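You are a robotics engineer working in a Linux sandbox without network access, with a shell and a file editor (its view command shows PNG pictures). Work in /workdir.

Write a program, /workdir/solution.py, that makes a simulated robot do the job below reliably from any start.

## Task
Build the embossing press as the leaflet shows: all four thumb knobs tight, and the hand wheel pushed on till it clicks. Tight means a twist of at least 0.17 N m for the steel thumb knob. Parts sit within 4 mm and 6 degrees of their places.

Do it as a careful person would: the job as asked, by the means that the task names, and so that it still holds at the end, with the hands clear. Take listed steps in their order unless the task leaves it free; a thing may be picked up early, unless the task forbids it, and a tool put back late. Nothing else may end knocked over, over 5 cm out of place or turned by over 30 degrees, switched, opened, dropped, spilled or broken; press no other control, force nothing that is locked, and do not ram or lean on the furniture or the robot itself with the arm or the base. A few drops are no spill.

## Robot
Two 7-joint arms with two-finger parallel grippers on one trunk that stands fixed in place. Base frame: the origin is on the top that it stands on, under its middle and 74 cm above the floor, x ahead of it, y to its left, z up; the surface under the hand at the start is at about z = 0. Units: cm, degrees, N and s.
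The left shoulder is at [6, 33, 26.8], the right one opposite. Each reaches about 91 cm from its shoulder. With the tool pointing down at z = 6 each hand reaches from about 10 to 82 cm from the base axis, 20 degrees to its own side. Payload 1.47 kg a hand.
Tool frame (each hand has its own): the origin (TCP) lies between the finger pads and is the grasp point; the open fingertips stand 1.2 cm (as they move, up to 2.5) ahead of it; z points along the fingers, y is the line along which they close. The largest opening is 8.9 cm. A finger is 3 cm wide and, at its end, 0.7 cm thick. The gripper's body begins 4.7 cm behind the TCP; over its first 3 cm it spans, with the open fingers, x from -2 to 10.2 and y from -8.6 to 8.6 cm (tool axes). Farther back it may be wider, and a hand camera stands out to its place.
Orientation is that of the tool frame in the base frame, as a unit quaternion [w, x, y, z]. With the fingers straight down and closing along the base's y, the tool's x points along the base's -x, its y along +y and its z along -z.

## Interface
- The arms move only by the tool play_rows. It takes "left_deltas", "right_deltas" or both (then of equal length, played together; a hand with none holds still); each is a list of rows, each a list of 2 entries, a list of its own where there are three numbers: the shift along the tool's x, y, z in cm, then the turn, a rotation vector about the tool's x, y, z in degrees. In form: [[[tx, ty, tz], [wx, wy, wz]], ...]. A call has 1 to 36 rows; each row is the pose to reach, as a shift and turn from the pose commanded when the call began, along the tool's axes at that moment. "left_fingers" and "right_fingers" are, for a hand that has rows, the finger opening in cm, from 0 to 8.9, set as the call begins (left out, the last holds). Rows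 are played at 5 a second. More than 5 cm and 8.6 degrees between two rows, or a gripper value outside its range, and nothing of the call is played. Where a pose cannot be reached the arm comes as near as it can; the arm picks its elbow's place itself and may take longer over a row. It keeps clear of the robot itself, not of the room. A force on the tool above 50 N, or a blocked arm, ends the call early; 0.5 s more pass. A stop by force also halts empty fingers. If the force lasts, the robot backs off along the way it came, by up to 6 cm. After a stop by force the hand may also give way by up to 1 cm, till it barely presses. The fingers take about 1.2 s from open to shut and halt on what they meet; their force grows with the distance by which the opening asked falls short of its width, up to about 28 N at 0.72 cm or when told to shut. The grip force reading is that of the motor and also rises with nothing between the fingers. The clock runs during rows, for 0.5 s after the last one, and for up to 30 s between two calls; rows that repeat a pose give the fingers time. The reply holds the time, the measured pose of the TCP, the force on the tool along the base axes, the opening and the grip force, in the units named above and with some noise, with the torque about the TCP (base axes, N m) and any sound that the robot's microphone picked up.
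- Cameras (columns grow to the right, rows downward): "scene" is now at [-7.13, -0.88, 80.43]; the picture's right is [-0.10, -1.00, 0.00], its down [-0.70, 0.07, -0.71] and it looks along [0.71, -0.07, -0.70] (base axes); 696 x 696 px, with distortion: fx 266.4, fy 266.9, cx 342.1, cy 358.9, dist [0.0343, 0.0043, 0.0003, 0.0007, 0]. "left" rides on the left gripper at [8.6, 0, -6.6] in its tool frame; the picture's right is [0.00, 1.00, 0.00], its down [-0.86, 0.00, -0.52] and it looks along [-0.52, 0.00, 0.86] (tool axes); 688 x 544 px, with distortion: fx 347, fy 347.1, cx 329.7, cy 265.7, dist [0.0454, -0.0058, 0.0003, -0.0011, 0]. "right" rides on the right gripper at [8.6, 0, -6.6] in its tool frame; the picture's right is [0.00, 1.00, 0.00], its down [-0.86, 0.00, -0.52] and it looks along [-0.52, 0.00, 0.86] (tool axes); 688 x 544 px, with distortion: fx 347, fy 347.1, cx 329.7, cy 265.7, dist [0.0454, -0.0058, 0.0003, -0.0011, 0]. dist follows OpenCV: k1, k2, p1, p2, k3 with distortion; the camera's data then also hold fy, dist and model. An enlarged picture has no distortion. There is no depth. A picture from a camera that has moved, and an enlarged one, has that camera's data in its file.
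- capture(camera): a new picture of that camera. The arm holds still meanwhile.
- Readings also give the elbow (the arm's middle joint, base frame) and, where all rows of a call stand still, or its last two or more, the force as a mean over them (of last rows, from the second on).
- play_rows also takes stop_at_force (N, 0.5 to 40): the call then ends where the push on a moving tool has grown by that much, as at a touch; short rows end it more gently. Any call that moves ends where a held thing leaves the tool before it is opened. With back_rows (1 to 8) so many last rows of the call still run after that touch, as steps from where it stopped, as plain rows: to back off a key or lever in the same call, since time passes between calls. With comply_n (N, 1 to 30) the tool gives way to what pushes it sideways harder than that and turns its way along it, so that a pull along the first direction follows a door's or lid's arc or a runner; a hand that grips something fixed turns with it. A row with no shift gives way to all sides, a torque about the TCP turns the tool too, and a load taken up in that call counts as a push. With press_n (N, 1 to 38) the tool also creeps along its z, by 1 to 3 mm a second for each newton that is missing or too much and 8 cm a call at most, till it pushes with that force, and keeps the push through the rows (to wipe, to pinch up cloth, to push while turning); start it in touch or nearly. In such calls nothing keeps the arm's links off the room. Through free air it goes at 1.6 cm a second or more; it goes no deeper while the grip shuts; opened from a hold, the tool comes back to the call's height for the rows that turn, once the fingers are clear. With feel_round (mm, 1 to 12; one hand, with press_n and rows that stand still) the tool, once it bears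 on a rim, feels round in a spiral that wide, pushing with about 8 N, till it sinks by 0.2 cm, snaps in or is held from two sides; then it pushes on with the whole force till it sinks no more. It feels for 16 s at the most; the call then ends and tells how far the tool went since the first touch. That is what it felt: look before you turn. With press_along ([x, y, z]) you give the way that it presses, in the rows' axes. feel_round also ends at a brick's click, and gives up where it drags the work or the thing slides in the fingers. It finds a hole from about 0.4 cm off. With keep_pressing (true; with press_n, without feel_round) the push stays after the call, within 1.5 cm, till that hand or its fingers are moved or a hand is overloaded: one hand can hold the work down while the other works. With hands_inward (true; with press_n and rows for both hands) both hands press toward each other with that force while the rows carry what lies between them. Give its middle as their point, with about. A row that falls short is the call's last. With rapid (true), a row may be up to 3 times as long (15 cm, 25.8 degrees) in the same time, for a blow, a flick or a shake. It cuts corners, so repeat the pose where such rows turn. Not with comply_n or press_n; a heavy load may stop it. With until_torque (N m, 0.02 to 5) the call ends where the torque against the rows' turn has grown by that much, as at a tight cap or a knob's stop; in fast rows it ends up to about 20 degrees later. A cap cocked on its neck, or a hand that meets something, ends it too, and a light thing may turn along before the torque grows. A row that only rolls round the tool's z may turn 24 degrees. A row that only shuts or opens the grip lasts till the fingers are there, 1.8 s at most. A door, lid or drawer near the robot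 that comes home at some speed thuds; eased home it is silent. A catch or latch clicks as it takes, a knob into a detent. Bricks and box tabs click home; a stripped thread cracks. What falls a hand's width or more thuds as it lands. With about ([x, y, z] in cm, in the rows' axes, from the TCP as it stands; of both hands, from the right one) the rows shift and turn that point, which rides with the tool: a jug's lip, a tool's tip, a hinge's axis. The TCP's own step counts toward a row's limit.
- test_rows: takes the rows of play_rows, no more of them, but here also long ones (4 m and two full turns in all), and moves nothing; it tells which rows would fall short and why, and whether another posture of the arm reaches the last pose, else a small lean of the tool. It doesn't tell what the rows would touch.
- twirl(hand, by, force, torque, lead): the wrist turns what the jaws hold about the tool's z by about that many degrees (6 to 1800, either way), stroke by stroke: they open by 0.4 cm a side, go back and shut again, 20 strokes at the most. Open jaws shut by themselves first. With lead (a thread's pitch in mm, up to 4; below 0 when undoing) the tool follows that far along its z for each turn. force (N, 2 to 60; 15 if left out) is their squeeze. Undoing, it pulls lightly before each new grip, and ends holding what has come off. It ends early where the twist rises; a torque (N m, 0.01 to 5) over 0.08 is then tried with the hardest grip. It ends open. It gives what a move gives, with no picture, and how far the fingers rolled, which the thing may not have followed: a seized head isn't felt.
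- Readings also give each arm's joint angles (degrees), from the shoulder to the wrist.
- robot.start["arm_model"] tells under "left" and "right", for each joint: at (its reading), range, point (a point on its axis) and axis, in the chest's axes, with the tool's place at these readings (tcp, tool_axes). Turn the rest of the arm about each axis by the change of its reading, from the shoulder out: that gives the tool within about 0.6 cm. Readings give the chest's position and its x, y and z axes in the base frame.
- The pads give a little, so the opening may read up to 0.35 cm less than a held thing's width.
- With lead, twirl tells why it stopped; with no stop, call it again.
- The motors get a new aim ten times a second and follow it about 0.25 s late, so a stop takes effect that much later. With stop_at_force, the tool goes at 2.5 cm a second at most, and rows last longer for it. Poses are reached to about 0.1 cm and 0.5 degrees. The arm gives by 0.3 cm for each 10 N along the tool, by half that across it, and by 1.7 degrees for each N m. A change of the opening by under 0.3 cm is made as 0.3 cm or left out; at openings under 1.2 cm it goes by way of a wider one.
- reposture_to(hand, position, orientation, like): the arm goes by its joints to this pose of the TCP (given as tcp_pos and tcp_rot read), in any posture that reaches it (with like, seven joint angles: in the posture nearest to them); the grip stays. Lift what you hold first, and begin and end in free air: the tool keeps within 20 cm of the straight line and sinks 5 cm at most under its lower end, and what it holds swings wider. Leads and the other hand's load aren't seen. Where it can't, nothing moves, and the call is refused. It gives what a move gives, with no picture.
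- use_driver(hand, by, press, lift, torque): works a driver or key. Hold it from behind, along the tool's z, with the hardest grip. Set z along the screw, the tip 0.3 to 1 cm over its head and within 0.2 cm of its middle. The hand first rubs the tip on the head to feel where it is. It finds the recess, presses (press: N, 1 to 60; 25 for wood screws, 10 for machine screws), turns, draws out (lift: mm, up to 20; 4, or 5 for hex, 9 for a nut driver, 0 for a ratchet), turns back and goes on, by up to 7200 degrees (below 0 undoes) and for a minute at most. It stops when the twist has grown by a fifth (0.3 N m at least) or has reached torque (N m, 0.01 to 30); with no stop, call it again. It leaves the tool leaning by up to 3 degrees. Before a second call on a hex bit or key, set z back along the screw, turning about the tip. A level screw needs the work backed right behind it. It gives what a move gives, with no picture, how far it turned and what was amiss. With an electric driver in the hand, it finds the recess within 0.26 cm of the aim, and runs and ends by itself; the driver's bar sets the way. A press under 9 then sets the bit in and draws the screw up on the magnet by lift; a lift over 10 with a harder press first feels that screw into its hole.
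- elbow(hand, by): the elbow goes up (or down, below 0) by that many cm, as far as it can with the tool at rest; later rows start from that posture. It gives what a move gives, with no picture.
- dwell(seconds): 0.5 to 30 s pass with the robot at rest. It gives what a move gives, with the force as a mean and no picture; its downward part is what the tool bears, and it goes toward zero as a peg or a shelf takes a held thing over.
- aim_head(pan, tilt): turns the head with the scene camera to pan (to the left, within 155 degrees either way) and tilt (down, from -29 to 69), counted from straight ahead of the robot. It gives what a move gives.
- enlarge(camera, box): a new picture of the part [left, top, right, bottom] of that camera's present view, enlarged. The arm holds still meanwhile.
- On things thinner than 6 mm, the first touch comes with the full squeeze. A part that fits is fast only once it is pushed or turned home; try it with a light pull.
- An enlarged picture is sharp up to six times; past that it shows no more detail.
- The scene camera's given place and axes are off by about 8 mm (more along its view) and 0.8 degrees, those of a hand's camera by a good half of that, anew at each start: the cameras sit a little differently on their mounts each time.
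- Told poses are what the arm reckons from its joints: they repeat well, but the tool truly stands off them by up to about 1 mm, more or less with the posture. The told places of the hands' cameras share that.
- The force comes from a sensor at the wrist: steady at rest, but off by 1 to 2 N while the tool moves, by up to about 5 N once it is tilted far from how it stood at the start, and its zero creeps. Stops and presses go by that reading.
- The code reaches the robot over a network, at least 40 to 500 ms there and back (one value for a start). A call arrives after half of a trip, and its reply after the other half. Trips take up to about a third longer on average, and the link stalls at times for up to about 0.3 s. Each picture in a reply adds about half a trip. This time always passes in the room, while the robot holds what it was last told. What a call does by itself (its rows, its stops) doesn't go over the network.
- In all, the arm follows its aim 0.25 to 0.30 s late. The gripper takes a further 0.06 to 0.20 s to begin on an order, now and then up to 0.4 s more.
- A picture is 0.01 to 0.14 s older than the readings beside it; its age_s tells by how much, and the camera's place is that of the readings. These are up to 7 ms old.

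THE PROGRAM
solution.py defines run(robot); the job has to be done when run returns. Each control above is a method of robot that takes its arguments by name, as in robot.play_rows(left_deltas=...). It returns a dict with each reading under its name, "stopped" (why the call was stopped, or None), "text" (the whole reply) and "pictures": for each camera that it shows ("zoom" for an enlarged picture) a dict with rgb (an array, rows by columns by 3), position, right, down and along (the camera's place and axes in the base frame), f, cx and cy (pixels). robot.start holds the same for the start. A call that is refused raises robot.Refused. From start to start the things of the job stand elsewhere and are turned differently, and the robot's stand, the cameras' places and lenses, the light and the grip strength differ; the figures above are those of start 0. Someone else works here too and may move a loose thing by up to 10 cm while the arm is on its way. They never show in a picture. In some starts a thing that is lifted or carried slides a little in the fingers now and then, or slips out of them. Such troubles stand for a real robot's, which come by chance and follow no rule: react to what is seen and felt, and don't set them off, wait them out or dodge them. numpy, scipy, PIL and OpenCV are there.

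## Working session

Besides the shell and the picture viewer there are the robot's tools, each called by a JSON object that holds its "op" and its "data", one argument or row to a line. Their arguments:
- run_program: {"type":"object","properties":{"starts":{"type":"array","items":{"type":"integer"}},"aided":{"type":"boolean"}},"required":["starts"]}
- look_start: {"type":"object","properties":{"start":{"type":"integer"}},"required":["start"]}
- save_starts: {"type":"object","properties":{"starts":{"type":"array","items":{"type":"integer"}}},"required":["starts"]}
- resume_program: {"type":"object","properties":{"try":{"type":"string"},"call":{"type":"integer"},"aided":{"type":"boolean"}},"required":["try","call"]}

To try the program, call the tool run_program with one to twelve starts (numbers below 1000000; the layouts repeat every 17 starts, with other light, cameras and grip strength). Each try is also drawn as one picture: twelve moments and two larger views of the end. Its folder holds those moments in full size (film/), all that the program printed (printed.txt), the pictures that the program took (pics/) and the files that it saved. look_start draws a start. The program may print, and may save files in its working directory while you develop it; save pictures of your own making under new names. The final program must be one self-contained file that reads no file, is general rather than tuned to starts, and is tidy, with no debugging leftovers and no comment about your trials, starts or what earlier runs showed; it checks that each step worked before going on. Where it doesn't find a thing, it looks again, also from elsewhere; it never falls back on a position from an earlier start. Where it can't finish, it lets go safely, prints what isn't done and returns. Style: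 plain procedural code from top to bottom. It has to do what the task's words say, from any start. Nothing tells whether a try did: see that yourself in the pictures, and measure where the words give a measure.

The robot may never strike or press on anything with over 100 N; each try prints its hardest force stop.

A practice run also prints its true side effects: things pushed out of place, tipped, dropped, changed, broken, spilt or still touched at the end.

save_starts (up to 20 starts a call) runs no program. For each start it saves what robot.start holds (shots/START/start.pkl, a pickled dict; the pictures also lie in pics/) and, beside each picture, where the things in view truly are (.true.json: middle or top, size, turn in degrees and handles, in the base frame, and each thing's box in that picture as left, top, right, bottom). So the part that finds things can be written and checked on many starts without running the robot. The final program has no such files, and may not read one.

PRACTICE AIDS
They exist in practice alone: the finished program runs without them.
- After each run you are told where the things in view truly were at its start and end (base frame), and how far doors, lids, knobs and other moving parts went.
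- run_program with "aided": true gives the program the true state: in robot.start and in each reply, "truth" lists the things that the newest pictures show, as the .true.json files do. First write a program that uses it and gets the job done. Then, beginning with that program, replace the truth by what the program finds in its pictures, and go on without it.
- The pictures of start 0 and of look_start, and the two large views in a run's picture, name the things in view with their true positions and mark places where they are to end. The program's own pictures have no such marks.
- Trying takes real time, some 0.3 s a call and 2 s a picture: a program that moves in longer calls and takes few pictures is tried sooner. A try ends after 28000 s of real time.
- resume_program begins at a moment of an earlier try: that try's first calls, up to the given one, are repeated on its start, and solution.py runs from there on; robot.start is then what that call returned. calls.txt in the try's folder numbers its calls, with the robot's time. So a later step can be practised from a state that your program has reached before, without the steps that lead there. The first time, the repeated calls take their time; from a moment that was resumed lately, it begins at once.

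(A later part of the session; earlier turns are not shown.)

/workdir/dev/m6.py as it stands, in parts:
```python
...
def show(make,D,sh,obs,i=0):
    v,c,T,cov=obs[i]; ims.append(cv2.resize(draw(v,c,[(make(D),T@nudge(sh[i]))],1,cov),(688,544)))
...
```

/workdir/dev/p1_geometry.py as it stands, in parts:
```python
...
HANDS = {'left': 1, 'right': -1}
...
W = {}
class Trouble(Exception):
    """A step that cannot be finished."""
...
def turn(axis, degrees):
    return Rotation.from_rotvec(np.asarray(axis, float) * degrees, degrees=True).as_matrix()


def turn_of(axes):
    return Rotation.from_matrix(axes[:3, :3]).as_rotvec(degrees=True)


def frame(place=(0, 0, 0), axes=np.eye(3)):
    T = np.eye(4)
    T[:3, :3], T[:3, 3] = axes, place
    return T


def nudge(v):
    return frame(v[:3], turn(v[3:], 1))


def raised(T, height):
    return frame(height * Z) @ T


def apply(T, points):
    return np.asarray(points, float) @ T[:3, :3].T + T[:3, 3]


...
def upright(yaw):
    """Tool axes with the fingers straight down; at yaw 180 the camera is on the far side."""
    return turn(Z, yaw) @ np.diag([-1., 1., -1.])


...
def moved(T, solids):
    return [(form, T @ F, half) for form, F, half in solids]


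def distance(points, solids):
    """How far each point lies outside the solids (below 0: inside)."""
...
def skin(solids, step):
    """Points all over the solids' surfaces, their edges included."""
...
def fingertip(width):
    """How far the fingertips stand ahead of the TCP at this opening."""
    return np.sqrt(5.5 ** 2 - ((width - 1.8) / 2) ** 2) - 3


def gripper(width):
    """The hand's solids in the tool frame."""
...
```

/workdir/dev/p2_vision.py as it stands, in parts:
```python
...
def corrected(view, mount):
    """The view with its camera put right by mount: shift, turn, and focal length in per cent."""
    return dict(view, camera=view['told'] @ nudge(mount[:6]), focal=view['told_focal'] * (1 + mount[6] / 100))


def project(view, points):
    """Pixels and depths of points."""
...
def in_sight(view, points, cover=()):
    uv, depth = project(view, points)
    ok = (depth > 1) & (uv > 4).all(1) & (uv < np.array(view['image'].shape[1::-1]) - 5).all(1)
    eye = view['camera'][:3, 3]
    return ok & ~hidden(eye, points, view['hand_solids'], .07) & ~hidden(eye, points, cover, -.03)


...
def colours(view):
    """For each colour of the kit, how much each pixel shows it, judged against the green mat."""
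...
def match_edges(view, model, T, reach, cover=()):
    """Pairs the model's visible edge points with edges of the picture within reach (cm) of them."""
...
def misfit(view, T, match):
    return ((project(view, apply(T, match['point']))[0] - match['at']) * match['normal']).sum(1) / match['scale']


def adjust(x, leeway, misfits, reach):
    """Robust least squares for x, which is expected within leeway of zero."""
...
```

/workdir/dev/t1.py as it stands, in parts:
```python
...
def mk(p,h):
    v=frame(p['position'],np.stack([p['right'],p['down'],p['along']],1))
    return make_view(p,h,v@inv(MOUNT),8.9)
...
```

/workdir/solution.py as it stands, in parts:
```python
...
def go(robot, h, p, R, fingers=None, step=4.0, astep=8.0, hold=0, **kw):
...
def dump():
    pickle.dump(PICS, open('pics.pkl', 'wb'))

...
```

View /workdir/start0/pics/000_scene.png

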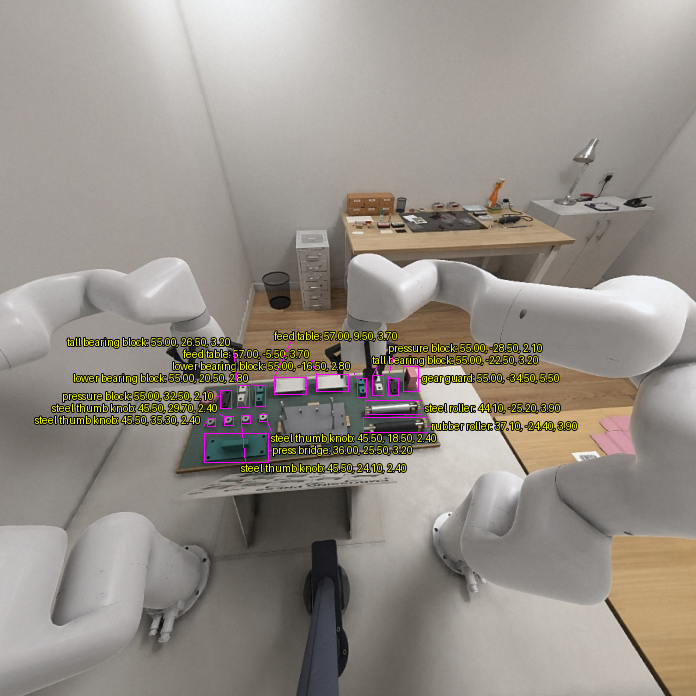

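View /workdir/v/a.png

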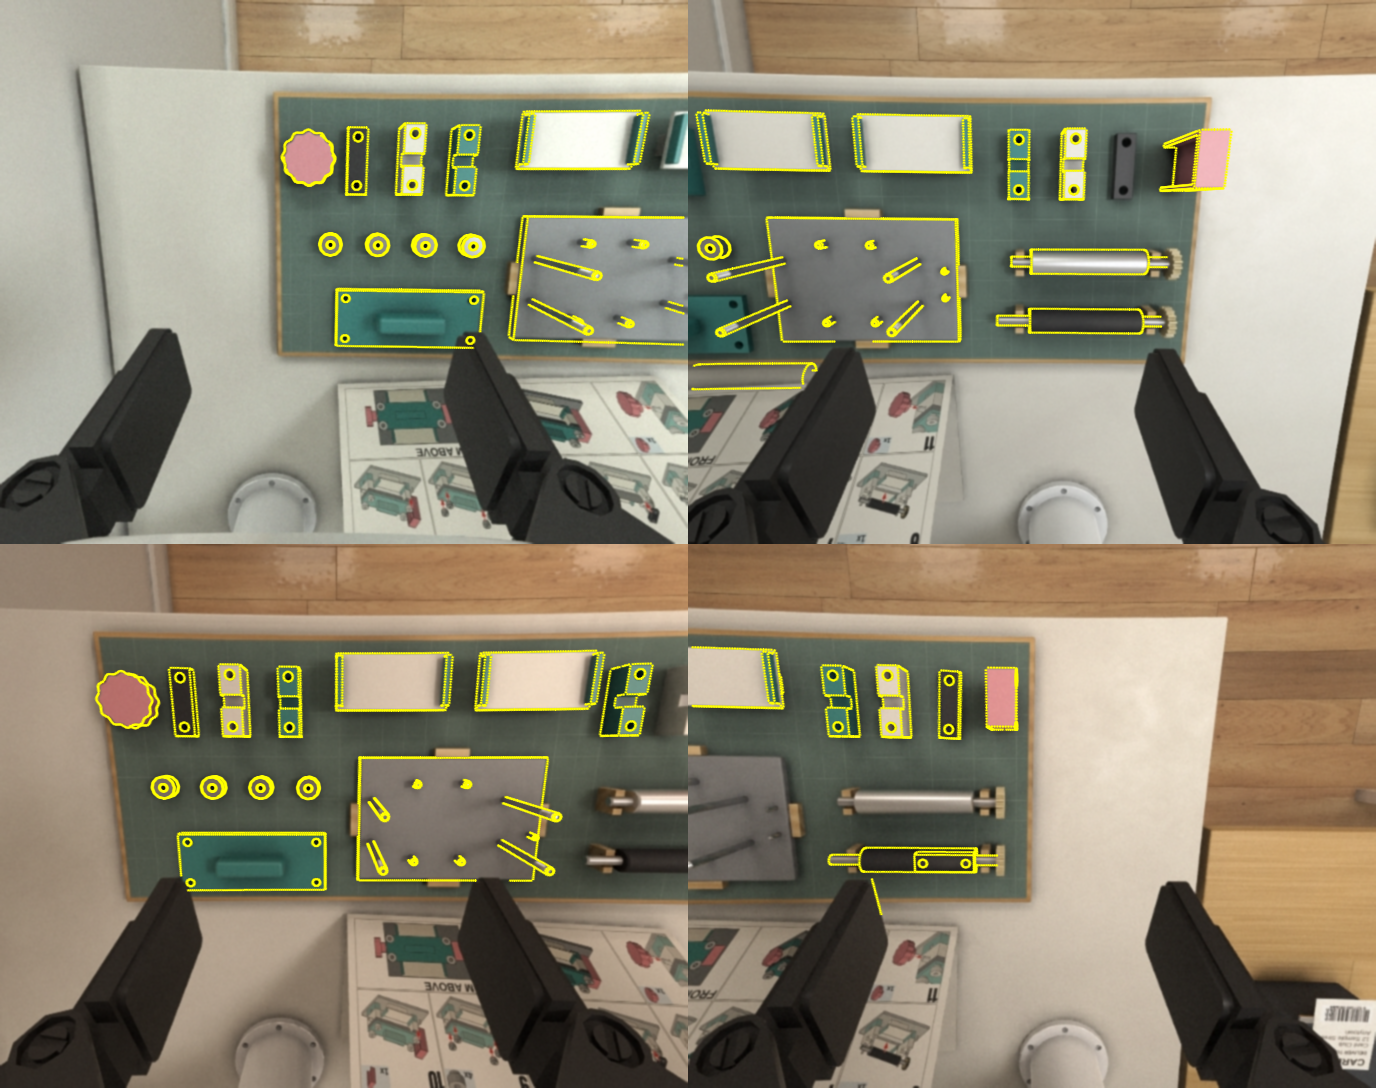

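```bash
cd /workdir; head -c 1500 runs/007_start4/calls.txt; echo; ls runs/007_start4/pics | head; cat runs/007_start4/pics/$(ls runs/007_start4/pics | grep json | head -5 | tail -1); echo; python3 - <<'E'
import pickle,json
s=pickle.load(open('shots/0/start.pkl','rb'))
for h in ('left','right'):
    print([ (j['range']) for j in s['arm_model'][h]['joints']] if 'joints' in s['arm_model'][h] else s['arm_model'][h])
import glob
t=json.load(open(glob.glob('shots/0/pics/*scene*.true.json')[0]))
for x in t['things']: print({k:v for k,v in x.items() if k!='box'})
E
cat runs/007_start4/printed.txt | head -30
```

```text
1 4.1 s reposture_to
2 7.7 s reposture_to
3 8.9 s play_rows
4 9.1 s capture
5 10.4 s play_rows
6 11.6 s play_rows
7 11.7 s capture
8 13.1 s play_rows
9 16.3 s play_rows
10 16.6 s capture
11 20.1 s play_rows
12 20.2 s capture
13 23.8 s play_rows
14 23.9 s capture
15 27.4 s play_rows
16 27.6 s capture
17 31.1 s play_rows
18 31.2 s capture
19 32.8 s play_rows
20 33.0 s capture
21 35.2 s play_rows
22 35.4 s capture
23 37.3 s play_rows
24 37.4 s capture
25 39.7 s play_rows
26 39.8 s capture
27 41.5 s play_rows
28 41.7 s capture
29 42.8 s play_rows
30 43.8 s play_rows
31 44.9 s play_rows
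32 45.9 s play_rows
33 47.0 s play_rows
34 48.1 s play_rows
35 50.5 s play_rows
36 50.7 s capture
37 52.4 s play_rows
38 52.5 s capture
39 54.6 s play_rows
40 57.4 s play_rows
41 57.6 s capture
42 61.1 s play_rows
43 61.2 s capture
44 64.7 s play_rows
45 64.8 s capture
46 68.3 s play_rows
47 68.4 s capture
48 71.9 s play_rows
49 72.1 s capture
50 74.0 s play_rows
51 74.1 s capture
52 76.6 s play_rows
53 76.7 s capture
54 78.8 s play_rows
55 78.9 s capture
56 81.0 s play_rows
57 81.2 s capture
58 83.0 s play_rows
59 83.1 s capture
60 84.2 s play_rows
61 85.3 s play_rows
62 86.3 s play_rows
63 87.4 s play_rows
64 88.5 s play_rows
65 89.5 s play_rows
66 92.2 s play_rows
67 92.3 s capture
68 94.0 s play_rows
69 94.2 s capture
70 96.1 s play_rows

000_left.json
000_left.png
000_right.json
000_right.png
000_scene.json
000_scene.png
005_left.json
005_left.png
008_right.json
008_right.png
{"position": [50.78, -26.05, 43.21], "right": [-0.0001, -1.0, 0.0001], "down": [-0.9817, 0.0001, 0.1904], "along": [-0.1904, -0.0, -0.9817], "f": 347.0, "cx": 329.7, "cy": 265.7, "fy": 347.1, "dist": [0.0454, -0.0058, 0.0003, -0.0011, 0], "model": "radial", "age_s": 0.024}
{'at': [72.75, -30.59, -50.0, 123.68, -23.49, 78.15, -147.89], 'range': [[-175.0, 175.0], [-116.0, 118.0], [-175.0, 175.0], [-3.0, 181.0], [-175.0, 175.0], [-95.0, 178.0], [-175.0, 175.0]], 'point': [[6.0, 33.0, 0.0], [6.0, 33.0, 0.0], [1.58, 47.24, 25.23], [6.28, 45.66, 26.94], [37.55, 29.68, 26.87], [37.55, 29.68, 26.87], [43.99, 25.64, 17.17]], 'axis': [[0.0, 0.0, -1.0], [0.955, 0.2965, 0.0], [0.1509, -0.486, -0.8608], [0.4184, 0.8204, -0.3899], [-0.829, 0.5203, 0.2052], [0.5316, 0.847, 0.0003], [-0.0003, -0.0002, 1.0]], 'slides': [False, False, False, False, False, False, False], 'tcp': [43.99, 25.64, 2.19], 'tool_axes':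 [[-1.0, 0.0002, -0.0003], [0.0002, 1.0, 0.0002], [0.0003, 0.0002, -1.0]]}
{'at': [49.35, -19.89, -12.72, 122.18, -4.39, 77.29, -141.69], 'range': [[-175.0, 175.0], [-116.0, 118.0], [-175.0, 175.0], [-3.0, 181.0], [-175.0, 175.0], [-95.0, 178.0], [-175.0, 175.0]], 'point': [[6.0, -33.0, 0.0], [6.0, -33.0, 0.0], [-0.5, -40.56, 27.56], [3.52, -37.66, 29.3], [31.43, -16.35, 29.3], [31.43, -16.35, 29.3], [37.39, -11.64, 19.6]], 'axis': [[0.0, 0.0, 1.0], [-0.7587, 0.6515, 0.0], [-0.2217, -0.2581, 0.9403], [-0.6051, 0.7926, 0.0749], [0.7652, 0.605, -0.2199], [-0.6202, 0.7845, 0.0002], [-0.0001, 0.0002, -1.0]], 'slides': [False, False, False, False, False, False, False], 'tcp': [37.39, -11.64, 4.62], 'tool_axes': [[-1.0, -0.0003, 0.0001], [-0.0003, 1.0, 0.0002], [-0.0001, 0.0002, -1.0]]}
{'name': 'lower bearing block', 'centre': [55.0, -16.5, 2.8], 'size': [2.2, 7.2, 2.6], 'yaw': 90.0, 'tilt': 0, 'foot_top_z': [1.5, 4.1]}
{'name': 'tall bearing block', 'centre': [55.0, -22.5, 3.2], 'size': [2.2, 7.2, 3.4], 'yaw': 90.0, 'tilt': 0, 'foot_top_z': [1.5, 4.9]}
{'name': 'pressure block', 'centre': [55.0, -28.5, 2.1], 'size': [2.2, 7.2, 1.2], 'yaw': 90.0, 'tilt': 0, 'foot_top_z': [1.5, 2.7]}
{'name': 'feed table', 'centre': [57.0, -5.5, 3.7], 'size': [11.6, 5.6, 4.4], 'yaw': 90.0, 'tilt': 0, 'foot_top_z': [1.5, 5.9]}
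{'name': 'lower bearing block', 'centre': [55.0, 20.5, 2.8], 'size': [2.2, 7.2, 2.6], 'yaw': 90.0, 'tilt': 0, 'foot_top_z': [1.5, 4.1]}
{'name': 'tall bearing block', 'centre': [55.0, 26.5, 3.2], 'size': [2.2, 7.2, 3.4], 'yaw': 90.0, 'tilt': 0, 'foot_top_z': [1.5, 4.9]}
{'name': 'pressure block', 'centre': [55.0, 32.5, 2.1], 'size': [2.2, 7.2, 1.2], 'yaw': 90.0, 'tilt': 0, 'foot_top_z': [1.5, 2.7]}
{'name': 'feed table', 'centre': [57.0, 9.5, 3.7], 'size': [11.6, 5.6, 4.4], 'yaw': 90.0, 'tilt': 0, 'foot_top_z': [1.5, 5.9]}
{'name': 'steel roller', 'centre': [44.1, -25.2, 3.9], 'size': [3.3, 3.3, 18.9], 'yaw': 180.0, 'tilt': 90, 'foot_top_z': [2.0, 5.8]}
{'name': 'rubber roller', 'centre': [37.1, -24.4, 3.9], 'size': [3.3, 3.3, 20.5], 'yaw': 180.0, 'tilt': 90, 'foot_top_z': [2.0, 5.8]}
{'name': 'press bridge', 'centre': [36.0, 25.5, 3.2], 'size': [17.8, 7.2, 3.4], 'yaw': 90.0, 'tilt': 0, 'foot_top_z': [1.5, 4.9]}
{'name': 'gear guard', 'centre': [55.0, -34.5, 5.5], 'size': [2.8, 5.2, 8.0], 'yaw': 90.0, 'tilt': 0, 'foot_top_z': [1.5, 9.5]}
{'name': 'steel thumb knob', 'centre': [45.5, 18.5, 2.4], 'size': [2.5, 2.5, 1.7], 'yaw': 90.0, 'tilt': 0, 'foot_top_z': [1.5, 3.2]}
{'name': 'steel thumb knob', 'centre': [45.5, 24.1, 2.4], 'size': [2.5, 2.5, 1.7], 'yaw': 90.0, 'tilt': 0, 'foot_top_z': [1.5, 3.2]}
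{'name': 'steel thumb knob', 'centre': [45.5, 29.7, 2.4], 'size': [2.5, 2.5, 1.7], 'yaw': 90.0, 'tilt': 0, 'foot_top_z': [1.5, 3.2]}
{'name': 'steel thumb knob', 'centre': [45.5, 35.3, 2.4], 'size': [2.5, 2.5, 1.7], 'yaw': 90.0, 'tilt': 0, 'foot_top_z': [1.5, 3.2]}
left [29.3, -32.8, -13.4, 134.0, -15.1, 59.4, 22.3] 4.1 None
right [29.9, -32.9, -13.7, 133.9, -15.4, 59.5, 22.6] 7.7 None
left 0 [ 0.18 -0.05  0.07] [46.0, 12.6, 2.3, 101.4, -0.3, 65.9, 48.4] [13.9, 24.6, 54.31] [-0.1, 0.1, -0.2]
left 1 [0.01 0.03 0.03] [37.9, 12.6, 11.4, 101.7, -2.8, 65.9, -39.8] [14.4, 25.19, 54.3] [0.1, -0.1, -0.2]
left 2 [-0.01  0.01 -0.01] [44.2, 12.6, 4.5, 101.5, -1.1, 66.1, 49.2] [13.99, 24.7, 54.3] [0.1, -0.1, 0.0]
left 3 [-0.04 -0.04 -0.02] [54.7, 12.7, -7.0, 101.5, 1.4, 66.0, 137.0] [13.19, 24.0, 54.29] [-0.2, -0.1, 0.0]
left 4 [0.02 0.03 0.  ] [47.3, 11.0, 1.2, 90.5, -0.5, 78.5, 48.8] [13.21, 25.0, 54.59] [0.0, -0.1, -0.1]
left 5 [-0.06  1.77  2.08] [56.2, 40.8, 1.7, 57.4, -11.3, 98.5, 57.6] [18.71, 13.71, 45.57] [-0.4, -0.4, -0.5]
left 6 [0.03 0.04 0.05] [36.7, -6.3, -2.0, 132.7, 29.9, 42.8, 14.3] [7.7, 31.99, 56.5] [0.4, 0.7, 0.2]
left 7 [-0.01 -0.04 -0.01] [40.2, 38.8, -3.6, 63.3, 14.3, 94.5, 36.2] [23.4, 18.79, 46.29] [-0.1, 0.1, -0.9]
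left 8 [ 0.01  0.   -0.06] [61.1, -1.5, -0.6, 124.7, -23.3, 49.0, 74.3] [8.21, 29.1, 56.19] [0.0, 0.0, 0.4]
left 9 [0.03 0.08 0.06] [52.2, 14.4, -4.4, 105.7, 1.3, 60.0, 47.4] [13.89, 23.49, 53.87] [0.0, -0.5, -0.3]
  step 0.05 [41.68, -6.96, 18.66] [-0.001, 1.0, 0.001, 0.0]
  step 0.05 [41.67, -6.95, 18.66] [-0.001, 1.0, 0.001, 0.0]
  step -0.05 [41.67, -6.95, 18.66] [-0.001, 1.0, 0.001, 0.0]
  step -0.05 [41.59, -6.82, 18.74] [-0.001, 1.0, 0.001, 0.0]
  step 0.02 [41.6, -6.83, 18.74] [-0.001, 1.0, 0.001, 0.0]
  step 0.02 [41.71, -6.96, 18.74] [-0.001, 1.0, 0.001, 0.0]
left 0 [-0.02  0.02 -0.09] [31.5, 15.0, -13.8, 113.9, 4.5, 51.7, 15.5] [17.29, 27.51, 53.79]
left 1 [-0.08  0.02 -0.1 ] [34.0, -1.4, -12.1, 134.3, 0.2, 47.0, 21.9] [10.29, 31.38, 56.21]
right 0 [-0.1   0.01 -0.18] [38.9, -5.1, -2.5, 123.1, -0.5, 62.0, 36.7] [8.21, -31.5, 56.5] [-0.1, -0.1, -0.3]
right 1 [ 0.07 -0.09  0.01] [33.8, -5.1, 2.3, 122.7, 0.2, 62.5, 125.9] [8.09, -31.41, 56.5] [-0.2, 0.0, -0.2]
right 2 [0.   0.03 0.01] [35.9, -5.2, 0.3, 122.9, 0.2, 62.2, 36.0] [8.11, -31.51, 56.51] [-0.2, -0.1, -0.1]
right 3 [0.   0.06 0.  ] [38.1, -5.0, -1.9, 122.7, 0.0, 62.4, -53.3] [8.19, -31.49, 56.51] [0.0, -0.1, 0.0]
right 4 [0.   0.   0.02] [32.5, -7.4, 3.5, 112.0, 0.4, 75.4, 35.6] [7.0, -32.0, 56.5] [-0.1, -0.2, -0.2]
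right 5 [-0.01 -0.11 -0.04] [29.3, -17.8, -13.4, 142.0, 25.7, 51.0, 0.9] [2.99, -36.09, 56.29] [0.1, 0.3, -0.1]
right 6 [-0.1   0.05  0.06] [42.7, 22.0, 11.0, 91.2, -18.7, 88.2, 57.6] [16.89, -21.61, 52.1] [0.1, -0.3, 0.1]
right 7 [ 0.06  0.   -0.03] [20.9, 20.9, 7.6, 90.8, 6.6, 86.1, 26.9] [19.99, -26.88, 52.28] [0.2, 0.3, 0.0]
right 8 [-0.01  0.02  0.05] [30.2, -25.5, 17.8, 147.7, -10.3, 43.4, 54.2] [-1.8, -35.7, 55.41] [-0.5, -0.4, -0.2]
right 9 [-0.03 -0.05 -0.05] [28.0, -2.6, 8.1, 127.0, 0.6, 55.7, 35.8] [9.12, -30.49, 56.31] [-0.1, -0.1, 0.0]
```

```bash
cd /workdir/dev; cat > p3_motion.py <<'E'
# ---------------------------------------------------------------- moving

HOME = upright(180)
SCAN = turn(Y, -20) @ HOME


def act(name, **arguments):
    reply = getattr(W['robot'], name)(**arguments)
    if 'left_tcp_pos' in reply:
        W['reading'] = reply
    return reply


def reading(hand, name):
    return np.array(W['reading'][f'{hand}_{name}'], float)


def tool(hand):
    return frame(reading(hand, 'tcp_pos'), Rotation.from_quat(np.roll(reading(hand, 'tcp_rot'), -1)).as_matrix())


def opening(hand):
    return float(reading(hand, 'gripper_width'))


def gap(a, b):
    """How far apart two poses are, in cm and in degrees."""
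    return norm(a[:3, 3] - b[:3, 3]), norm(turn_of(inv(a) @ b))


def line(a, b, step=3.5, twist=6.):
    """Poses on the straight way from a to b; the wrist turns by way of its middle position."""
    start, end = (turn_of(T[:3, :3] @ HOME.T) for T in (a, b))
    n = int(max(gap(a, b)[0] / step, norm(end - start) / twist)) + 1
    return [frame(a[:3, 3] + t * (b[:3, 3] - a[:3, 3]), turn(start + t * (end - start), 1) @ HOME)
            for t in np.arange(1, n + 1) / n]


def play(hand, poses, fingers=None, **options):
    """Plays the poses, and tells why they were stopped, if they were."""
    if fingers is not None:
        options[hand + '_fingers'] = float(np.clip(fingers, 0, 8.9))
    while poses:
        rows = [inv(tool(hand)) @ T for T in poses[:36]]
        rows = rows[:next((i for i, T in enumerate(rows) if i and norm(turn_of(T)) > 170), 36)]
        options[hand + '_deltas'] = [[T[:3, 3].tolist(), turn_of(T).tolist()] for T in rows]
        stopped = act('play_rows', **options)['stopped']
        if stopped:
            return stopped
        last, poses = poses[len(rows) - 1], poses[len(rows):]
        if poses and (np.array(gap(tool(hand), last)) > (1, 2)).any():
            return 'fell short'
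    return None


def move(hand, *goals, fingers=None, step=3.5, **options):
    """Goes through the goals in straight lines; tells whether the last was reached."""
    poses = [tool(hand)]
    for goal in goals:
        poses += line(poses[-1], goal, step)
    stopped = play(hand, poses[1:] + poses[-1:], fingers, **options)
    return not stopped and (np.array(gap(tool(hand), goals[-1])) < (.6, 2)).all()


def travel(hand, goal, height, fingers=None):
    """Goes up, across with the TCP at least at that height, and down to the goal."""
    here = tool(hand)
    if norm((goal - here)[:2, 3]) < 1.5 and gap(here, goal)[1] < 15:
        return move(hand, goal, fingers=fingers)
    ways = [raised(T, height - T[2, 3]) for T in (here, goal) if T[2, 3] < height - .1]
    return move(hand, *ways, goal, fingers=fingers)


def set_fingers(hand, width):
    rows = 3 + int(abs(width - opening(hand)) * .8)
    act('play_rows', **{hand + '_deltas': [[[0, 0, 0], [0, 0, 0]]] * rows, hand + '_fingers': float(np.clip(width, 0, 8.9))})
    return opening(hand)


def feel(hand, goal, force, slow=()):
    """Goes straight to the goal or till a touch, slowly within the given spans of distance from the goal."""
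    poses = []
    for T in line(tool(hand), goal, .04, .2)[::-1]:
        fine = any(near <= gap(T, goal)[0] <= far for near, far in slow)
        if not poses or (np.array(gap(T, poses[0])) > (.11 if fine else .44, 2)).any():
            poses.insert(0, T)
    return play(hand, poses + [goal], stop_at_force=force)


def park(hand):
    """Takes the hand out of the other one's way."""
    goal = frame((45, W['middle'] + 33 * HANDS[hand], 32), SCAN)
    if gap(tool(hand), goal)[0] > 2:
        travel(hand, goal, 22, 8.9)


def take_turn(hand):
    park('left' if hand == 'right' else 'right')


def look(hand):
    return make_view(act('capture', camera=hand)['pictures'][hand], hand, tool(hand), opening(hand))


E
cat > p4_scene.py <<'E'
# ---------------------------------------------------------------- the scene

def seat_pose(hand, kind, seat):
    return W['base'][hand] @ frame(seat)


def pose_of(hand, part):
    return part['pose'] if part['seat'] is None else W['base'][hand] @ part['pose']


def solids_of(hand, parts):
    return [solid for part in parts for solid in moved(pose_of(hand, part), KIT[part['kind']]['solids'])]


def obstacles(hand, but=None):
    """The solids of the base and of all the parts but one."""
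    return moved(W['base'][hand], KIT['base']['solids']) + solids_of(hand, [p for p in W['parts'] if p is not but])


def find_base():
    """Unfolds both arms and looks for the press's base."""
    quaternion = np.roll(Rotation.from_matrix(SCAN).as_quat(), 1).tolist()
    for hand, side in HANDS.items():
        act('reposture_to', hand=hand, position=[45, 26 * side, 34], orientation=quaternion,
            like=[10, -10, 0, 110, 0, 70, 0])
    for inward in (0, 14, 28):
        found = []
        for hand, side in HANDS.items():
            move(hand, frame((45, (26 - inward) * side, 34), SCAN), fingers=8.9)
            found += search(look(hand), 'base')[:1]
            if inward:
                move(hand, frame((45, 26 * side, 34), SCAN))
        merit, T = max(found, key=lambda t: t[0], default=(0, None))
        if merit > .3:
            W.update(base={hand: T for hand in HANDS}, middle=T[1, 3])
            return
    raise Trouble('the base of the press was not found')


def calibrate(hand):
    """Measures the base from all round, and with it how the camera truly sits on the hand."""
    take_turn(hand)
    base, views = W['base'][hand], []
    for yaw, lean, height in ((180, -20 * HANDS[hand] * X, 20), (90, 0 * X, 18), (180, 16 * Y, 18), (270, 0 * X, 18),
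                              (180, -18 * Y, 20), (180, 10 * HANDS[hand] * X, 26)):
        move(hand, frame(base[:3, 3] + height * turn(lean, 1)[:, 2], turn(lean, 1) @ upright(yaw)))
        views.append(look(hand))
    leeway = [.5, .5, .5, .6, .6, .6, .3] + [2, 2, .1, .05, .05, 5] + [.04] * 3 * len(views)
    x = np.zeros(len(leeway))

    def guess(x):
        return [corrected(dict(view, told=frame(slip) @ view['told']), x[:7])
                for view, slip in zip(views, x[13:].reshape(-1, 3))], base @ nudge(x[7:13])

    def misfits(x):
        cameras, T = guess(x)
        return np.concatenate([misfit(camera, T, match) for camera, match in zip(cameras, matches)])

    for reach in (1, .7, .5, .35, .25, .17, .12, .1, .08):
        cameras, T = guess(x)
        matches = [match_edges(camera, KIT['base'], T, reach) for camera in cameras]
        x = adjust(x, leeway, misfits, reach)
    if (abs(misfits(x)) < .06).sum() < .4 * sum(match['count'] for match in matches):
        raise Trouble('the base of the press could not be measured')
    W['mount'][hand], W['base'][hand] = x[:7], guess(x)[1]


def overlap(kind, T, solids):
    return (distance(apply(T, KIT[kind]['skin']), solids) < -.1).mean() > .06


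def take_stock(views):
    """Notes the loose parts that the views show."""
    mounted = [part for part in W['parts'] if part['seat'] is not None]
    missing = {kind: len(seats) - sum(part['kind'] == kind for part in mounted) for kind, seats in SEATS.items()}
    W['parts'] = mounted
    press = obstacles('left')
    found = [(merit, kind, T) for view in views for kind in SEATS if missing[kind]
             for merit, T in search(view, kind, press)]
    for merit, kind, T in sorted(found, key=lambda t: -t[0]):
        if merit > .2 and missing[kind] and not overlap(kind, T, obstacles('left')):
            W['parts'].append(dict(kind=kind, pose=T, seat=None))
            missing[kind] -= 1
    return not any(missing.values())


def survey():
    """Looks over the mat, from more and more places till every part is found."""
    views = []
    for places in ([('left', 45, 22), ('right', 45, 22)], [('left', 41, 4)], [('left', 39, 31), ('right', 39, 31)],
                   [('right', 50, 10), ('left', 50, 14)]):
        for hand, x, y in places:
            take_turn(hand)
            travel(hand, frame((x, W['middle'] + y * HANDS[hand], 32), SCAN), 22, 8.9)
            views.append(look(hand))
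        if take_stock(views):
            return


E
cat > p5_steps.py <<'E'
# ---------------------------------------------------------------- picking and placing

# How a part is held, in its own frame: where the fingertips' middle is, the tool's yaw, the part's width there,
# how much wider the fingers are to go round it and to let it go, and how far over its seat they may let it go.
GRIPS = {
    'lower block': [((0, 0, 1.6), 0, 2.2, 2., 1., .9)],
    'steel roller': [((0, -1, -.9), 90, 2.8, 1.8, 1., 0)],
    'feed table': [((0, 0, 2.7), 90, 5.6, 2., .5, .6)],
    'tall block': [((0, 0, 1.9), 0, 2.2, 2., 1., 0)],
    'rubber roller': [((0, -2, -.9), 90, 2.8, 1.8, 1., 0)],
    'pressure block': [((0, 0, .3), 90, 7.2, 1.6, 1., 0)],
    'bridge': [((0, 0, 1.4), 90, 2., 2.4, 1.5, 0)],
    'thumb knob': [((0, 0, .55), yaw, 2.42, 1.6, .8, 0) for yaw in range(15, 180, 30)],
    'gear guard': [((0, -.5, 6), 90, 5.2, 2., .6, 0)],
    'hand wheel': [((0, 0, .9), yaw, 5.56, 2., 1.5, 0) for yaw in range(15, 180, 30)],
}

# How far over its seat a part first meets what guides it.
ENTRY = {'lower block': 9.5, 'steel roller': 2.1, 'feed table': 1.6, 'tall block': 6.9, 'rubber roller': 2.1,
         'pressure block': 3.5, 'bridge': 2.3, 'thumb knob': 1.5, 'gear guard': 1.6}


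def yaw_of(T):
    return np.degrees(np.arctan2(-T[1, 0], -T[0, 0])) % 360


def clearance(T, width, solids, ways=(0, 1.5, 3, 5)):
    """The least room round the hand as it comes along its own axis to the pose."""
    points = skin(gripper(width), .5)
    near = [s for s in solids if norm((s[1] - T)[:2, 3]) < 13 + norm(s[2])]
    return min(distance(apply(T @ frame(-way * Z), points), near).min() for way in ways)


def choose_grip(hand, part, seat):
    """The grip with the most room for the fingers and the easiest turn of the wrist."""
    options, solids = [], obstacles(hand, part)
    for tips, yaw, width, wider, looser, drop in GRIPS[part['kind']]:
        for flip in (0, 180):
            T = pose_of(hand, part) @ frame(tips + fingertip(width) * Z, upright(yaw + flip))
            if abs(yaw_of(T) - 180) < 118:
                for extra in (wider, wider / 2):
                    room = clearance(T, width + extra, solids)
                    merit = min(room, .8) + .3 * extra / wider - abs(yaw_of(T) - 180) / 400
                    merit += .02 * np.sign(seat[1] or 1) * T[1, 0] * -1
                    options.append((merit, dict(pose=T, width=width, open=width + extra, loose=width + looser,
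                                                drop=drop, room=room)))
    return max(options, key=lambda t: t[0])[1]


def carry_height(hand, part=None):
    """The TCP's height at which the hand, and the part in it, clear the posts."""
    below = 2.5
    if part is not None:
        below = max(below, norm(apply(part['held'], KIT[part['kind']]['skin']) * Z, axis=1).max())
    return W['base'][hand][2, 3] + POST_TOP + 2.5 + below


def see_in_hand(hand, part, view):
    """Measures how the part lies in the fingers; tells whether it is there."""
    T, fits = view['tool'], []
    for shift, tilt in [(0 * X, 0)] + [(s, 0) for s in (.6 * X, -.6 * X, .6 * Z, 1.2 * Z)] + [(0 * X, t) for t in (-12, 12, -25, 25)]:
        start = T @ frame(shift, turn(Y, tilt)) @ part['held']
        fits.append(fit([view], part['kind'], start, (.5, .05, .5, 1, 10, 1), .35, axes=T[:3, :3]))
        if fits[-1][1] > .6:
            break
    pose, share = max(fits, key=lambda t: t[1])
    if share > .35:
        part['held'] = inv(T) @ pose
    return share > .35


def pick(kind, seat):
    """Takes up the loose part of this kind that lies nearest to the seat."""
    target = seat_pose('left', kind, seat)[:3, 3]
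    for attempt in range(5):
        loose = [part for part in W['parts'] if part['kind'] == kind and part['seat'] is None]
        if attempt or not loose:
            survey()
            loose = [part for part in W['parts'] if part['kind'] == kind and part['seat'] is None]
        if not loose:
            continue
        part = min(loose, key=lambda p: norm(p['pose'][:3, 3] - target))
        hand = 'left' if part['pose'][1, 3] > W['middle'] else 'right'
        take_turn(hand)
        grip = choose_grip(hand, part, seat)
        travel(hand, raised(grip['pose'], 6.5), carry_height(hand), grip['open'])
        part['pose'], share = fit([look(hand)], kind, part['pose'], ON_MAT, .5, obstacles(hand, part))
        if share < .4:
            continue
        grip = choose_grip(hand, part, seat)
        travel(hand, raised(grip['pose'], 4.5), carry_height(hand), grip['open'])
        if not feel(hand, grip['pose'], 5) and abs(set_fingers(hand, grip['width'] - .9) - grip['width'] + .15) < .35:
            part.update(held=inv(tool(hand)) @ part['pose'], grip=grip)
            part['held'][1, 3] -= (inv(tool(hand)) @ grip['pose'])[1, 3]
            move(hand, raised(tool(hand), 3), step=1)
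            return hand, part
        set_fingers(hand, grip['open'])
        move(hand, raised(tool(hand), 8))
    raise Trouble(f'no {kind} could be taken up')


def holding(hand, part):
    return abs(opening(hand) - part['grip']['width'] + .15) < .45


def held_goal(hand, part, seat, yaw=None):
    """The tool's pose that puts the held part on its seat."""
    kind, held, S = part['kind'], part['held'], seat_pose(hand, part['kind'], seat)
    if 'roller' in kind:
        options = [S @ frame(axes=turn(Y, a)) @ inv(held) for a in np.arange(-30, 30.1, .5)]
        return min(options, key=lambda T: T[2, 2])
    options = [S @ frame(axes=turn(Z, a)) @ inv(held) for a in range(0, 360, KIT[kind]['repeat'])]
    return min(options, key=lambda T: abs(yaw_of(T) - (yaw or yaw_of(tool(hand)))))


def line_up(hand, part, seat, heights, yaw=None):
    """Brings the held part over its seat, measuring it and the base at each height; tells whether it is still held."""
    for height in heights:
        goal = raised(held_goal(hand, part, seat, yaw), height)
        travel(hand, goal, carry_height(hand, part))
        view = look(hand)
        if not holding(hand, part) or not see_in_hand(hand, part, view):
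            return False
        cover = moved(view['tool'] @ part['held'], KIT[part['kind']]['solids'])
        cover += solids_of(hand, [p for p in W['parts'] if p is not part])
        W['base'][hand] = fit([view], 'base', W['base'][hand], (.05, .05, .01, .01, .01, .05), .17, cover)[0]
    return True


def height_over(hand, part, seat):
    return (inv(seat_pose(hand, part['kind'], seat)) @ tool(hand) @ part['held'])[2, 3]


def let_go(hand, part, seat):
    """Opens the fingers, rises and checks that the part sits on its seat."""
    S = inv(W['base'][hand]) @ tool(hand) @ part['held']
    part.update(seat=seat, pose=frame(seat, S[:3, :3]))
    set_fingers(hand, part['grip']['loose'])
    move(hand, raised(tool(hand), 3), raised(tool(hand), 7), step=1.5)
    T, share = fit([look(hand)], part['kind'], pose_of(hand, part), (.3, .3, .5, 3, 3, 3), .35, obstacles(hand, part))
    return share > .3 and gap(T, pose_of(hand, part))[0] < .3


def slide_on(hand, part, seat):
    """Lowers the part over its posts or pins, or into its notches."""
    entry, drop = ENTRY[part['kind']], part['grip']['drop']
    for attempt in range(4):
        if not line_up(hand, part, seat, (entry + 2.5, entry + .5)[attempt > 0:]):
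            return False
        goal = held_goal(hand, part, seat)
        move(hand, raised(goal, entry + .3))
        feel(hand, raised(goal, -.3), 6, [(0, .9 + drop), (entry - .2, entry + 1)])
        if height_over(hand, part, seat) < drop + .2:
            return let_go(hand, part, seat)
        move(hand, raised(tool(hand), entry + .5 - height_over(hand, part, seat)), step=1)
    return False


def run(robot):
    W.update(robot=robot, reading=robot.start, mount={hand: np.zeros(7) for hand in HANDS}, mat={}, parts=[])
    find_base()
    for hand in HANDS:
        calibrate(hand)
    survey()
    build()


def build():
    for kind, seats in SEATS.items():
        for seat in seats:
            if any(p['kind'] == kind and p['seat'] == seat for p in W['parts']):
                continue
            if kind == 'thumb knob':
                return
            hand, part = pick(kind, seat)
            if not slide_on(hand, part, seat):
                raise Trouble(f'the {kind} did not go on')
E
cat > dbg.py <<'E'


# ================================================================ development only
import pickle as _pk, time as _tm, base64 as _b64, traceback as _tb, zlib as _zl
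np.set_printoptions(precision=2, suppress=True, linewidth=220)
_D = dict(n=0, log=[], fits=[], views={}, depth=0, states=[], truth=None, quiet=0)


def _log(*a):
    _D['log'].append('  ' * _D['depth'] + ' '.join(str(x) for x in a))


def _pose(T):
    return f'{T[:3, 3]} r{turn_of(T)}'


def _wrap(name, show=None, after=None):
    inner = globals()[name]

    def outer(*a, **k):
        _log(f'> {name}', show(*a, **k) if show else '')
        _D['depth'] += 1
        try:
            out = inner(*a, **k)
        finally:
            _D['depth'] -= 1
        if after:
            _log(f'< {name}', after(out, *a, **k))
        return out
    globals()[name] = outer


_act = act


def act(name, **k):
    try:
        r = _act(name, **k)
    except Exception as e:
        _log('REFUSED', name, e)
        raise
    _D['n'] += 1
    if r.get('truth') is not None:
        _D['truth'] = r['truth']
    h = k.get('hand') or k.get('camera') or ('left' if 'left_deltas' in k else 'right')
    opts = {a: (len(b) if a.endswith('deltas') else np.round(b, 2).tolist() if isinstance(b, (float, list)) else b) for a, b in k.items() if a not in ('hand',)}
    if 'left_tcp_pos' in r:
        T = tool(h)
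        extra = [l for l in r['text'].split('\n') if not l.startswith(('left_', 'right_', 't:', 'chest', 'head'))]
        _log(f"#{_D['n']} t{r['t']:.0f} {h[0]} {name} {opts} -> {T[:3,3]} rel{turn_of(T[:3,:3] @ HOME.T).round(1)} F{reading(h,'wrist_force')} M{reading(h,'ft_torque')} w{opening(h)} g{r[h+'_grip_force']} j{reading(h,'joint angles').round().astype(int)} el{reading(h,'elbow').round()}", r['stopped'] or '', ' | '.join(extra)[:400])
    else:
        _log(f"#{_D['n']} {h[0]} {name}")
    return r


_make_view = make_view


def make_view(picture, hand, tool, width):
    v = _make_view(picture, hand, tool, width)
    v['id'] = _D['n']
    _D['views'][v['id']] = dict(picture={a: b for a, b in picture.items() if a != 'rgb'}, hand=hand, tool=tool, width=width, mount=W['mount'][hand].copy(), truth=_D['truth'])
    return v


_NAMES = {'lower block': 'lower b', 'tall block': 'tall b', 'bridge': 'press bridge', 'thumb knob': 'steel thumb'}
_fit, _search = fit, search


def _truth(kind, T):
    if not _D['truth'] or kind not in KIT:
        return ''
    s = KIT[kind]['skin']
    c = apply(T, (s.min(0) + s.max(0)) / 2)
    o = [t for t in _D['truth'] if t['name'].startswith(_NAMES.get(kind, kind))]
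    if not o:
        return ''
    t = min(o, key=lambda t: norm(t['centre'] - c))
    return f"err{c - t['centre']} true yaw {t['yaw']} tilt {t['tilt']}"


def fit(views, kind, T, *a, **k):
    out = _fit(views, kind, T, *a, **k)
    if not _D['quiet']:
        _D['fits'].append(([v['id'] for v in views], kind, out[0], out[1]))
        _log(f"fit {[v['id'] for v in views]} {kind} share {out[1]:.2f} {_pose(out[0])} moved {out[0][:3,3] - T[:3,3]} {turn_of(out[0] @ inv(T))}", _truth(kind, out[0]))
    return out


def search(view, kind, *a, **k):
    _D['quiet'] += 1
    out = _search(view, kind, *a, **k)
    _D['quiet'] -= 1
    u = []
    for m, T in out:
        if m > .12 and all(norm(T[:3, 3] - U[:3, 3]) > 1.5 for _, U in u):
            u.append((m, T))
    if u:
        _log('search', view['id'], kind, ' | '.join(f'{m:.2f} {T[:3,3].round(1)} {turn_of(T).round()}' for m, T in u))
    return out


def _state():
    _D['states'].append((_D['n'], _pk.dumps({a: b for a, b in W.items() if a not in ('robot', 'reading')})))
    return f"STATE {_D['n']}"


_wrap('calibrate', lambda h: h, lambda o, h: f"{W['mount'][h]} base {_pose(W['base'][h])}")
_wrap('take_stock', None, lambda o, *a, **k: f"{o} " + '; '.join(f"{p['kind']} {p['pose'][:3,3].round(1)} {turn_of(p['pose']).round()}" for p in W['parts'] if p['seat'] is None))
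_wrap('pick', lambda kind, *a, **k: f'{kind} {a} {_state()}', lambda o, *a, **k: f"{o[0]} room {o[1]['grip']['room']:.2f} held {_pose(o[1]['held'])}")
for _n in ('slide_on', 'let_go', 'screw_on', 'push_on', 'line_up'):
    if _n in globals():
        _wrap(_n, lambda h, p, *a, **k: p['kind'], lambda o, *a, **k: o)
_wrap('see_in_hand', None, lambda o, h, p, *a, **k: f"{o} held {_pose(p['held'])}")
_run = run
_RESUME = None


def run(robot):
    t = _tm.time()
    try:
        if _RESUME:
            W.update(_pk.loads(_zl.decompress(_b64.b64decode(_RESUME[1]))), robot=robot, reading=robot.start)
            _D['n'] = _RESUME[0]
            if 'left_tcp_pos' not in robot.start:
                act('dwell', seconds=.5)
            exec(_RESUME[2], globals())
        else:
            _run(robot)
    except BaseException:
        _log(_tb.format_exc())
        print(_tb.format_exc()[-600:])
    finally:
        _state()
        open('log.txt', 'w').write('\n'.join(_D['log']) + '\n')
        _pk.dump({a: _D[a] for a in ('fits', 'views', 'states')}, open('dbg.pkl', 'wb'))
        print('calls', _D['n'], 'real', round(_tm.time() - t), 'cpu', round(_tm.process_time()))
E
cat > mk.py <<'E'
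"""mk.py final | dev | resume RUN CALL [code]"""
import sys,glob,pickle,base64,zlib
src=''.join(open(f).read() for f in sorted(glob.glob('/workdir/dev/p[0-9]_*.py')))
mode=sys.argv[1]
if mode!='final':
    d=open('/workdir/dev/dbg.py').read()
    if mode=='resume':
        D=pickle.load(open(f'/workdir/runs/{sys.argv[2]}/dbg.pkl','rb')); n=int(sys.argv[3])
        st=[s for s in D['states'] if s[0]<=n][-1]
        code=sys.argv[4] if len(sys.argv)>4 else 'build()'
        if code.endswith('.py'): code=open(code).read()
        print('state of call',st[0])
        d=d.replace('_RESUME = None',f'_RESUME = ({n}, {base64.b64encode(zlib.compress(st[1])).decode()!r}, {code!r})')
    src+=d
compile(src,'s','exec')
open('/workdir/solution.py','w').write(src)
print(len(src.split('\n')),'lines')
E
python3 mk.py dev
```

```text
1001 lines
```

```bash
cd /workdir/dev; cat > t2.py <<'E'
import pickle,time,sys,json,glob
exec(open('t1.py').read().split("if __name__")[0])
NM={'lower block':'lower b','tall block':'tall b','pressure block':'pressure','steel roller':'steel r','rubber roller':'rubber','feed table':'feed','thumb knob':'steel t','bridge':'press br','gear guard':'gear'}
def stats(v,things):
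    colours(v); r,g,b=2*np.log(cv2.GaussianBlur(v['image'],(0,0),.6).transpose(2,0,1)/16+.1)
    mr,mb,lv=W['mat'][v['hand']]; o=[]
    for k in ('pressure block','rubber roller','steel roller','tall block','feed table'):
        for t in things:
            if t['name'].startswith(NM[k]):
                c=np.array(t['centre']); c[2]=t['foot_top_z'][1]-(.6 if 'roller' in k else .9 if 'table' in k else 0); c[0]+=1.5*('block' in k)
                if in_sight(v,c[None])[0]:
                    u=project(v,[c])[0][0].round().astype(int); w=np.s_[u[1]-1:u[1]+2,u[0]-1:u[0]+2]
                    o.append(f"{k[:4]} {np.median((r-g)[w])-mr:.2f} {np.median((b-g)[w])-mb:.2f} {np.median(g[w])-lv:.2f}")
    print(v['hand'][0],np.round(W['mat'][v['hand']],2),' | '.join(o))
for st in (4,9,12,3):
    P={p[0]:p[2] for p in pickle.load(open(f'/workdir/runs/007_start{st}/pics.pkl','rb'))}
    things=json.load(open(glob.glob(f'/workdir/shots/{st}/pics/*scene*.true.json')[0]))['things']
    W.update(mount={h:np.zeros(7) for h in HANDS},mat={})
    for h in HANDS:
        stats(mk(P[h+'_survey'],h),things)
E
python3 t2.py
```

```text
l [-0.18 -0.09  4.67] pres 0.15 0.07 -0.50 | tall 0.18 0.03 0.81 | feed 0.18 0.07 0.88
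r [-0.16 -0.08  4.58] pres 0.16 0.08 -0.41 | rubb 0.16 0.08 -0.40 | stee 0.17 0.06 0.75 | tall 0.18 0.03 0.66 | feed 0.17 0.03 0.84 | feed 0.17 0.02 0.78
l [-0.12 -0.09  4.46] pres 0.18 0.07 -0.66 | tall 0.17 0.03 0.81 | feed 0.16 0.04 0.95 | feed 0.17 0.03 0.87
r [-0.11 -0.1   4.47] pres 0.18 0.08 -0.43 | rubb 0.18 0.08 -0.63 | stee 0.17 0.05 0.63 | tall 0.16 0.04 0.89 | feed 0.16 0.03 0.90
l [-0.07 -0.15  4.42] pres 0.18 0.06 -0.67 | tall 0.17 0.04 0.80 | feed 0.15 0.04 0.99 | feed 0.17 0.04 0.87
r [-0.09 -0.13  4.47] pres 0.16 0.07 -0.39 | rubb 0.17 0.06 -0.70 | stee 0.17 0.03 0.42 | tall 0.16 0.03 0.89 | feed 0.17 0.04 0.85
l [-0.09 -0.16  4.45] pres 0.17 0.09 -0.64 | tall 0.17 0.04 0.67 | feed 0.16 0.05 0.98 | feed 0.17 0.04 0.88
r [-0.13 -0.13  4.58] pres 0.17 0.08 -0.27 | rubb 0.15 0.08 -0.76 | stee 0.17 0.04 0.34 | tall 0.17 0.04 0.83 | feed 0.17 0.04 0.83
```

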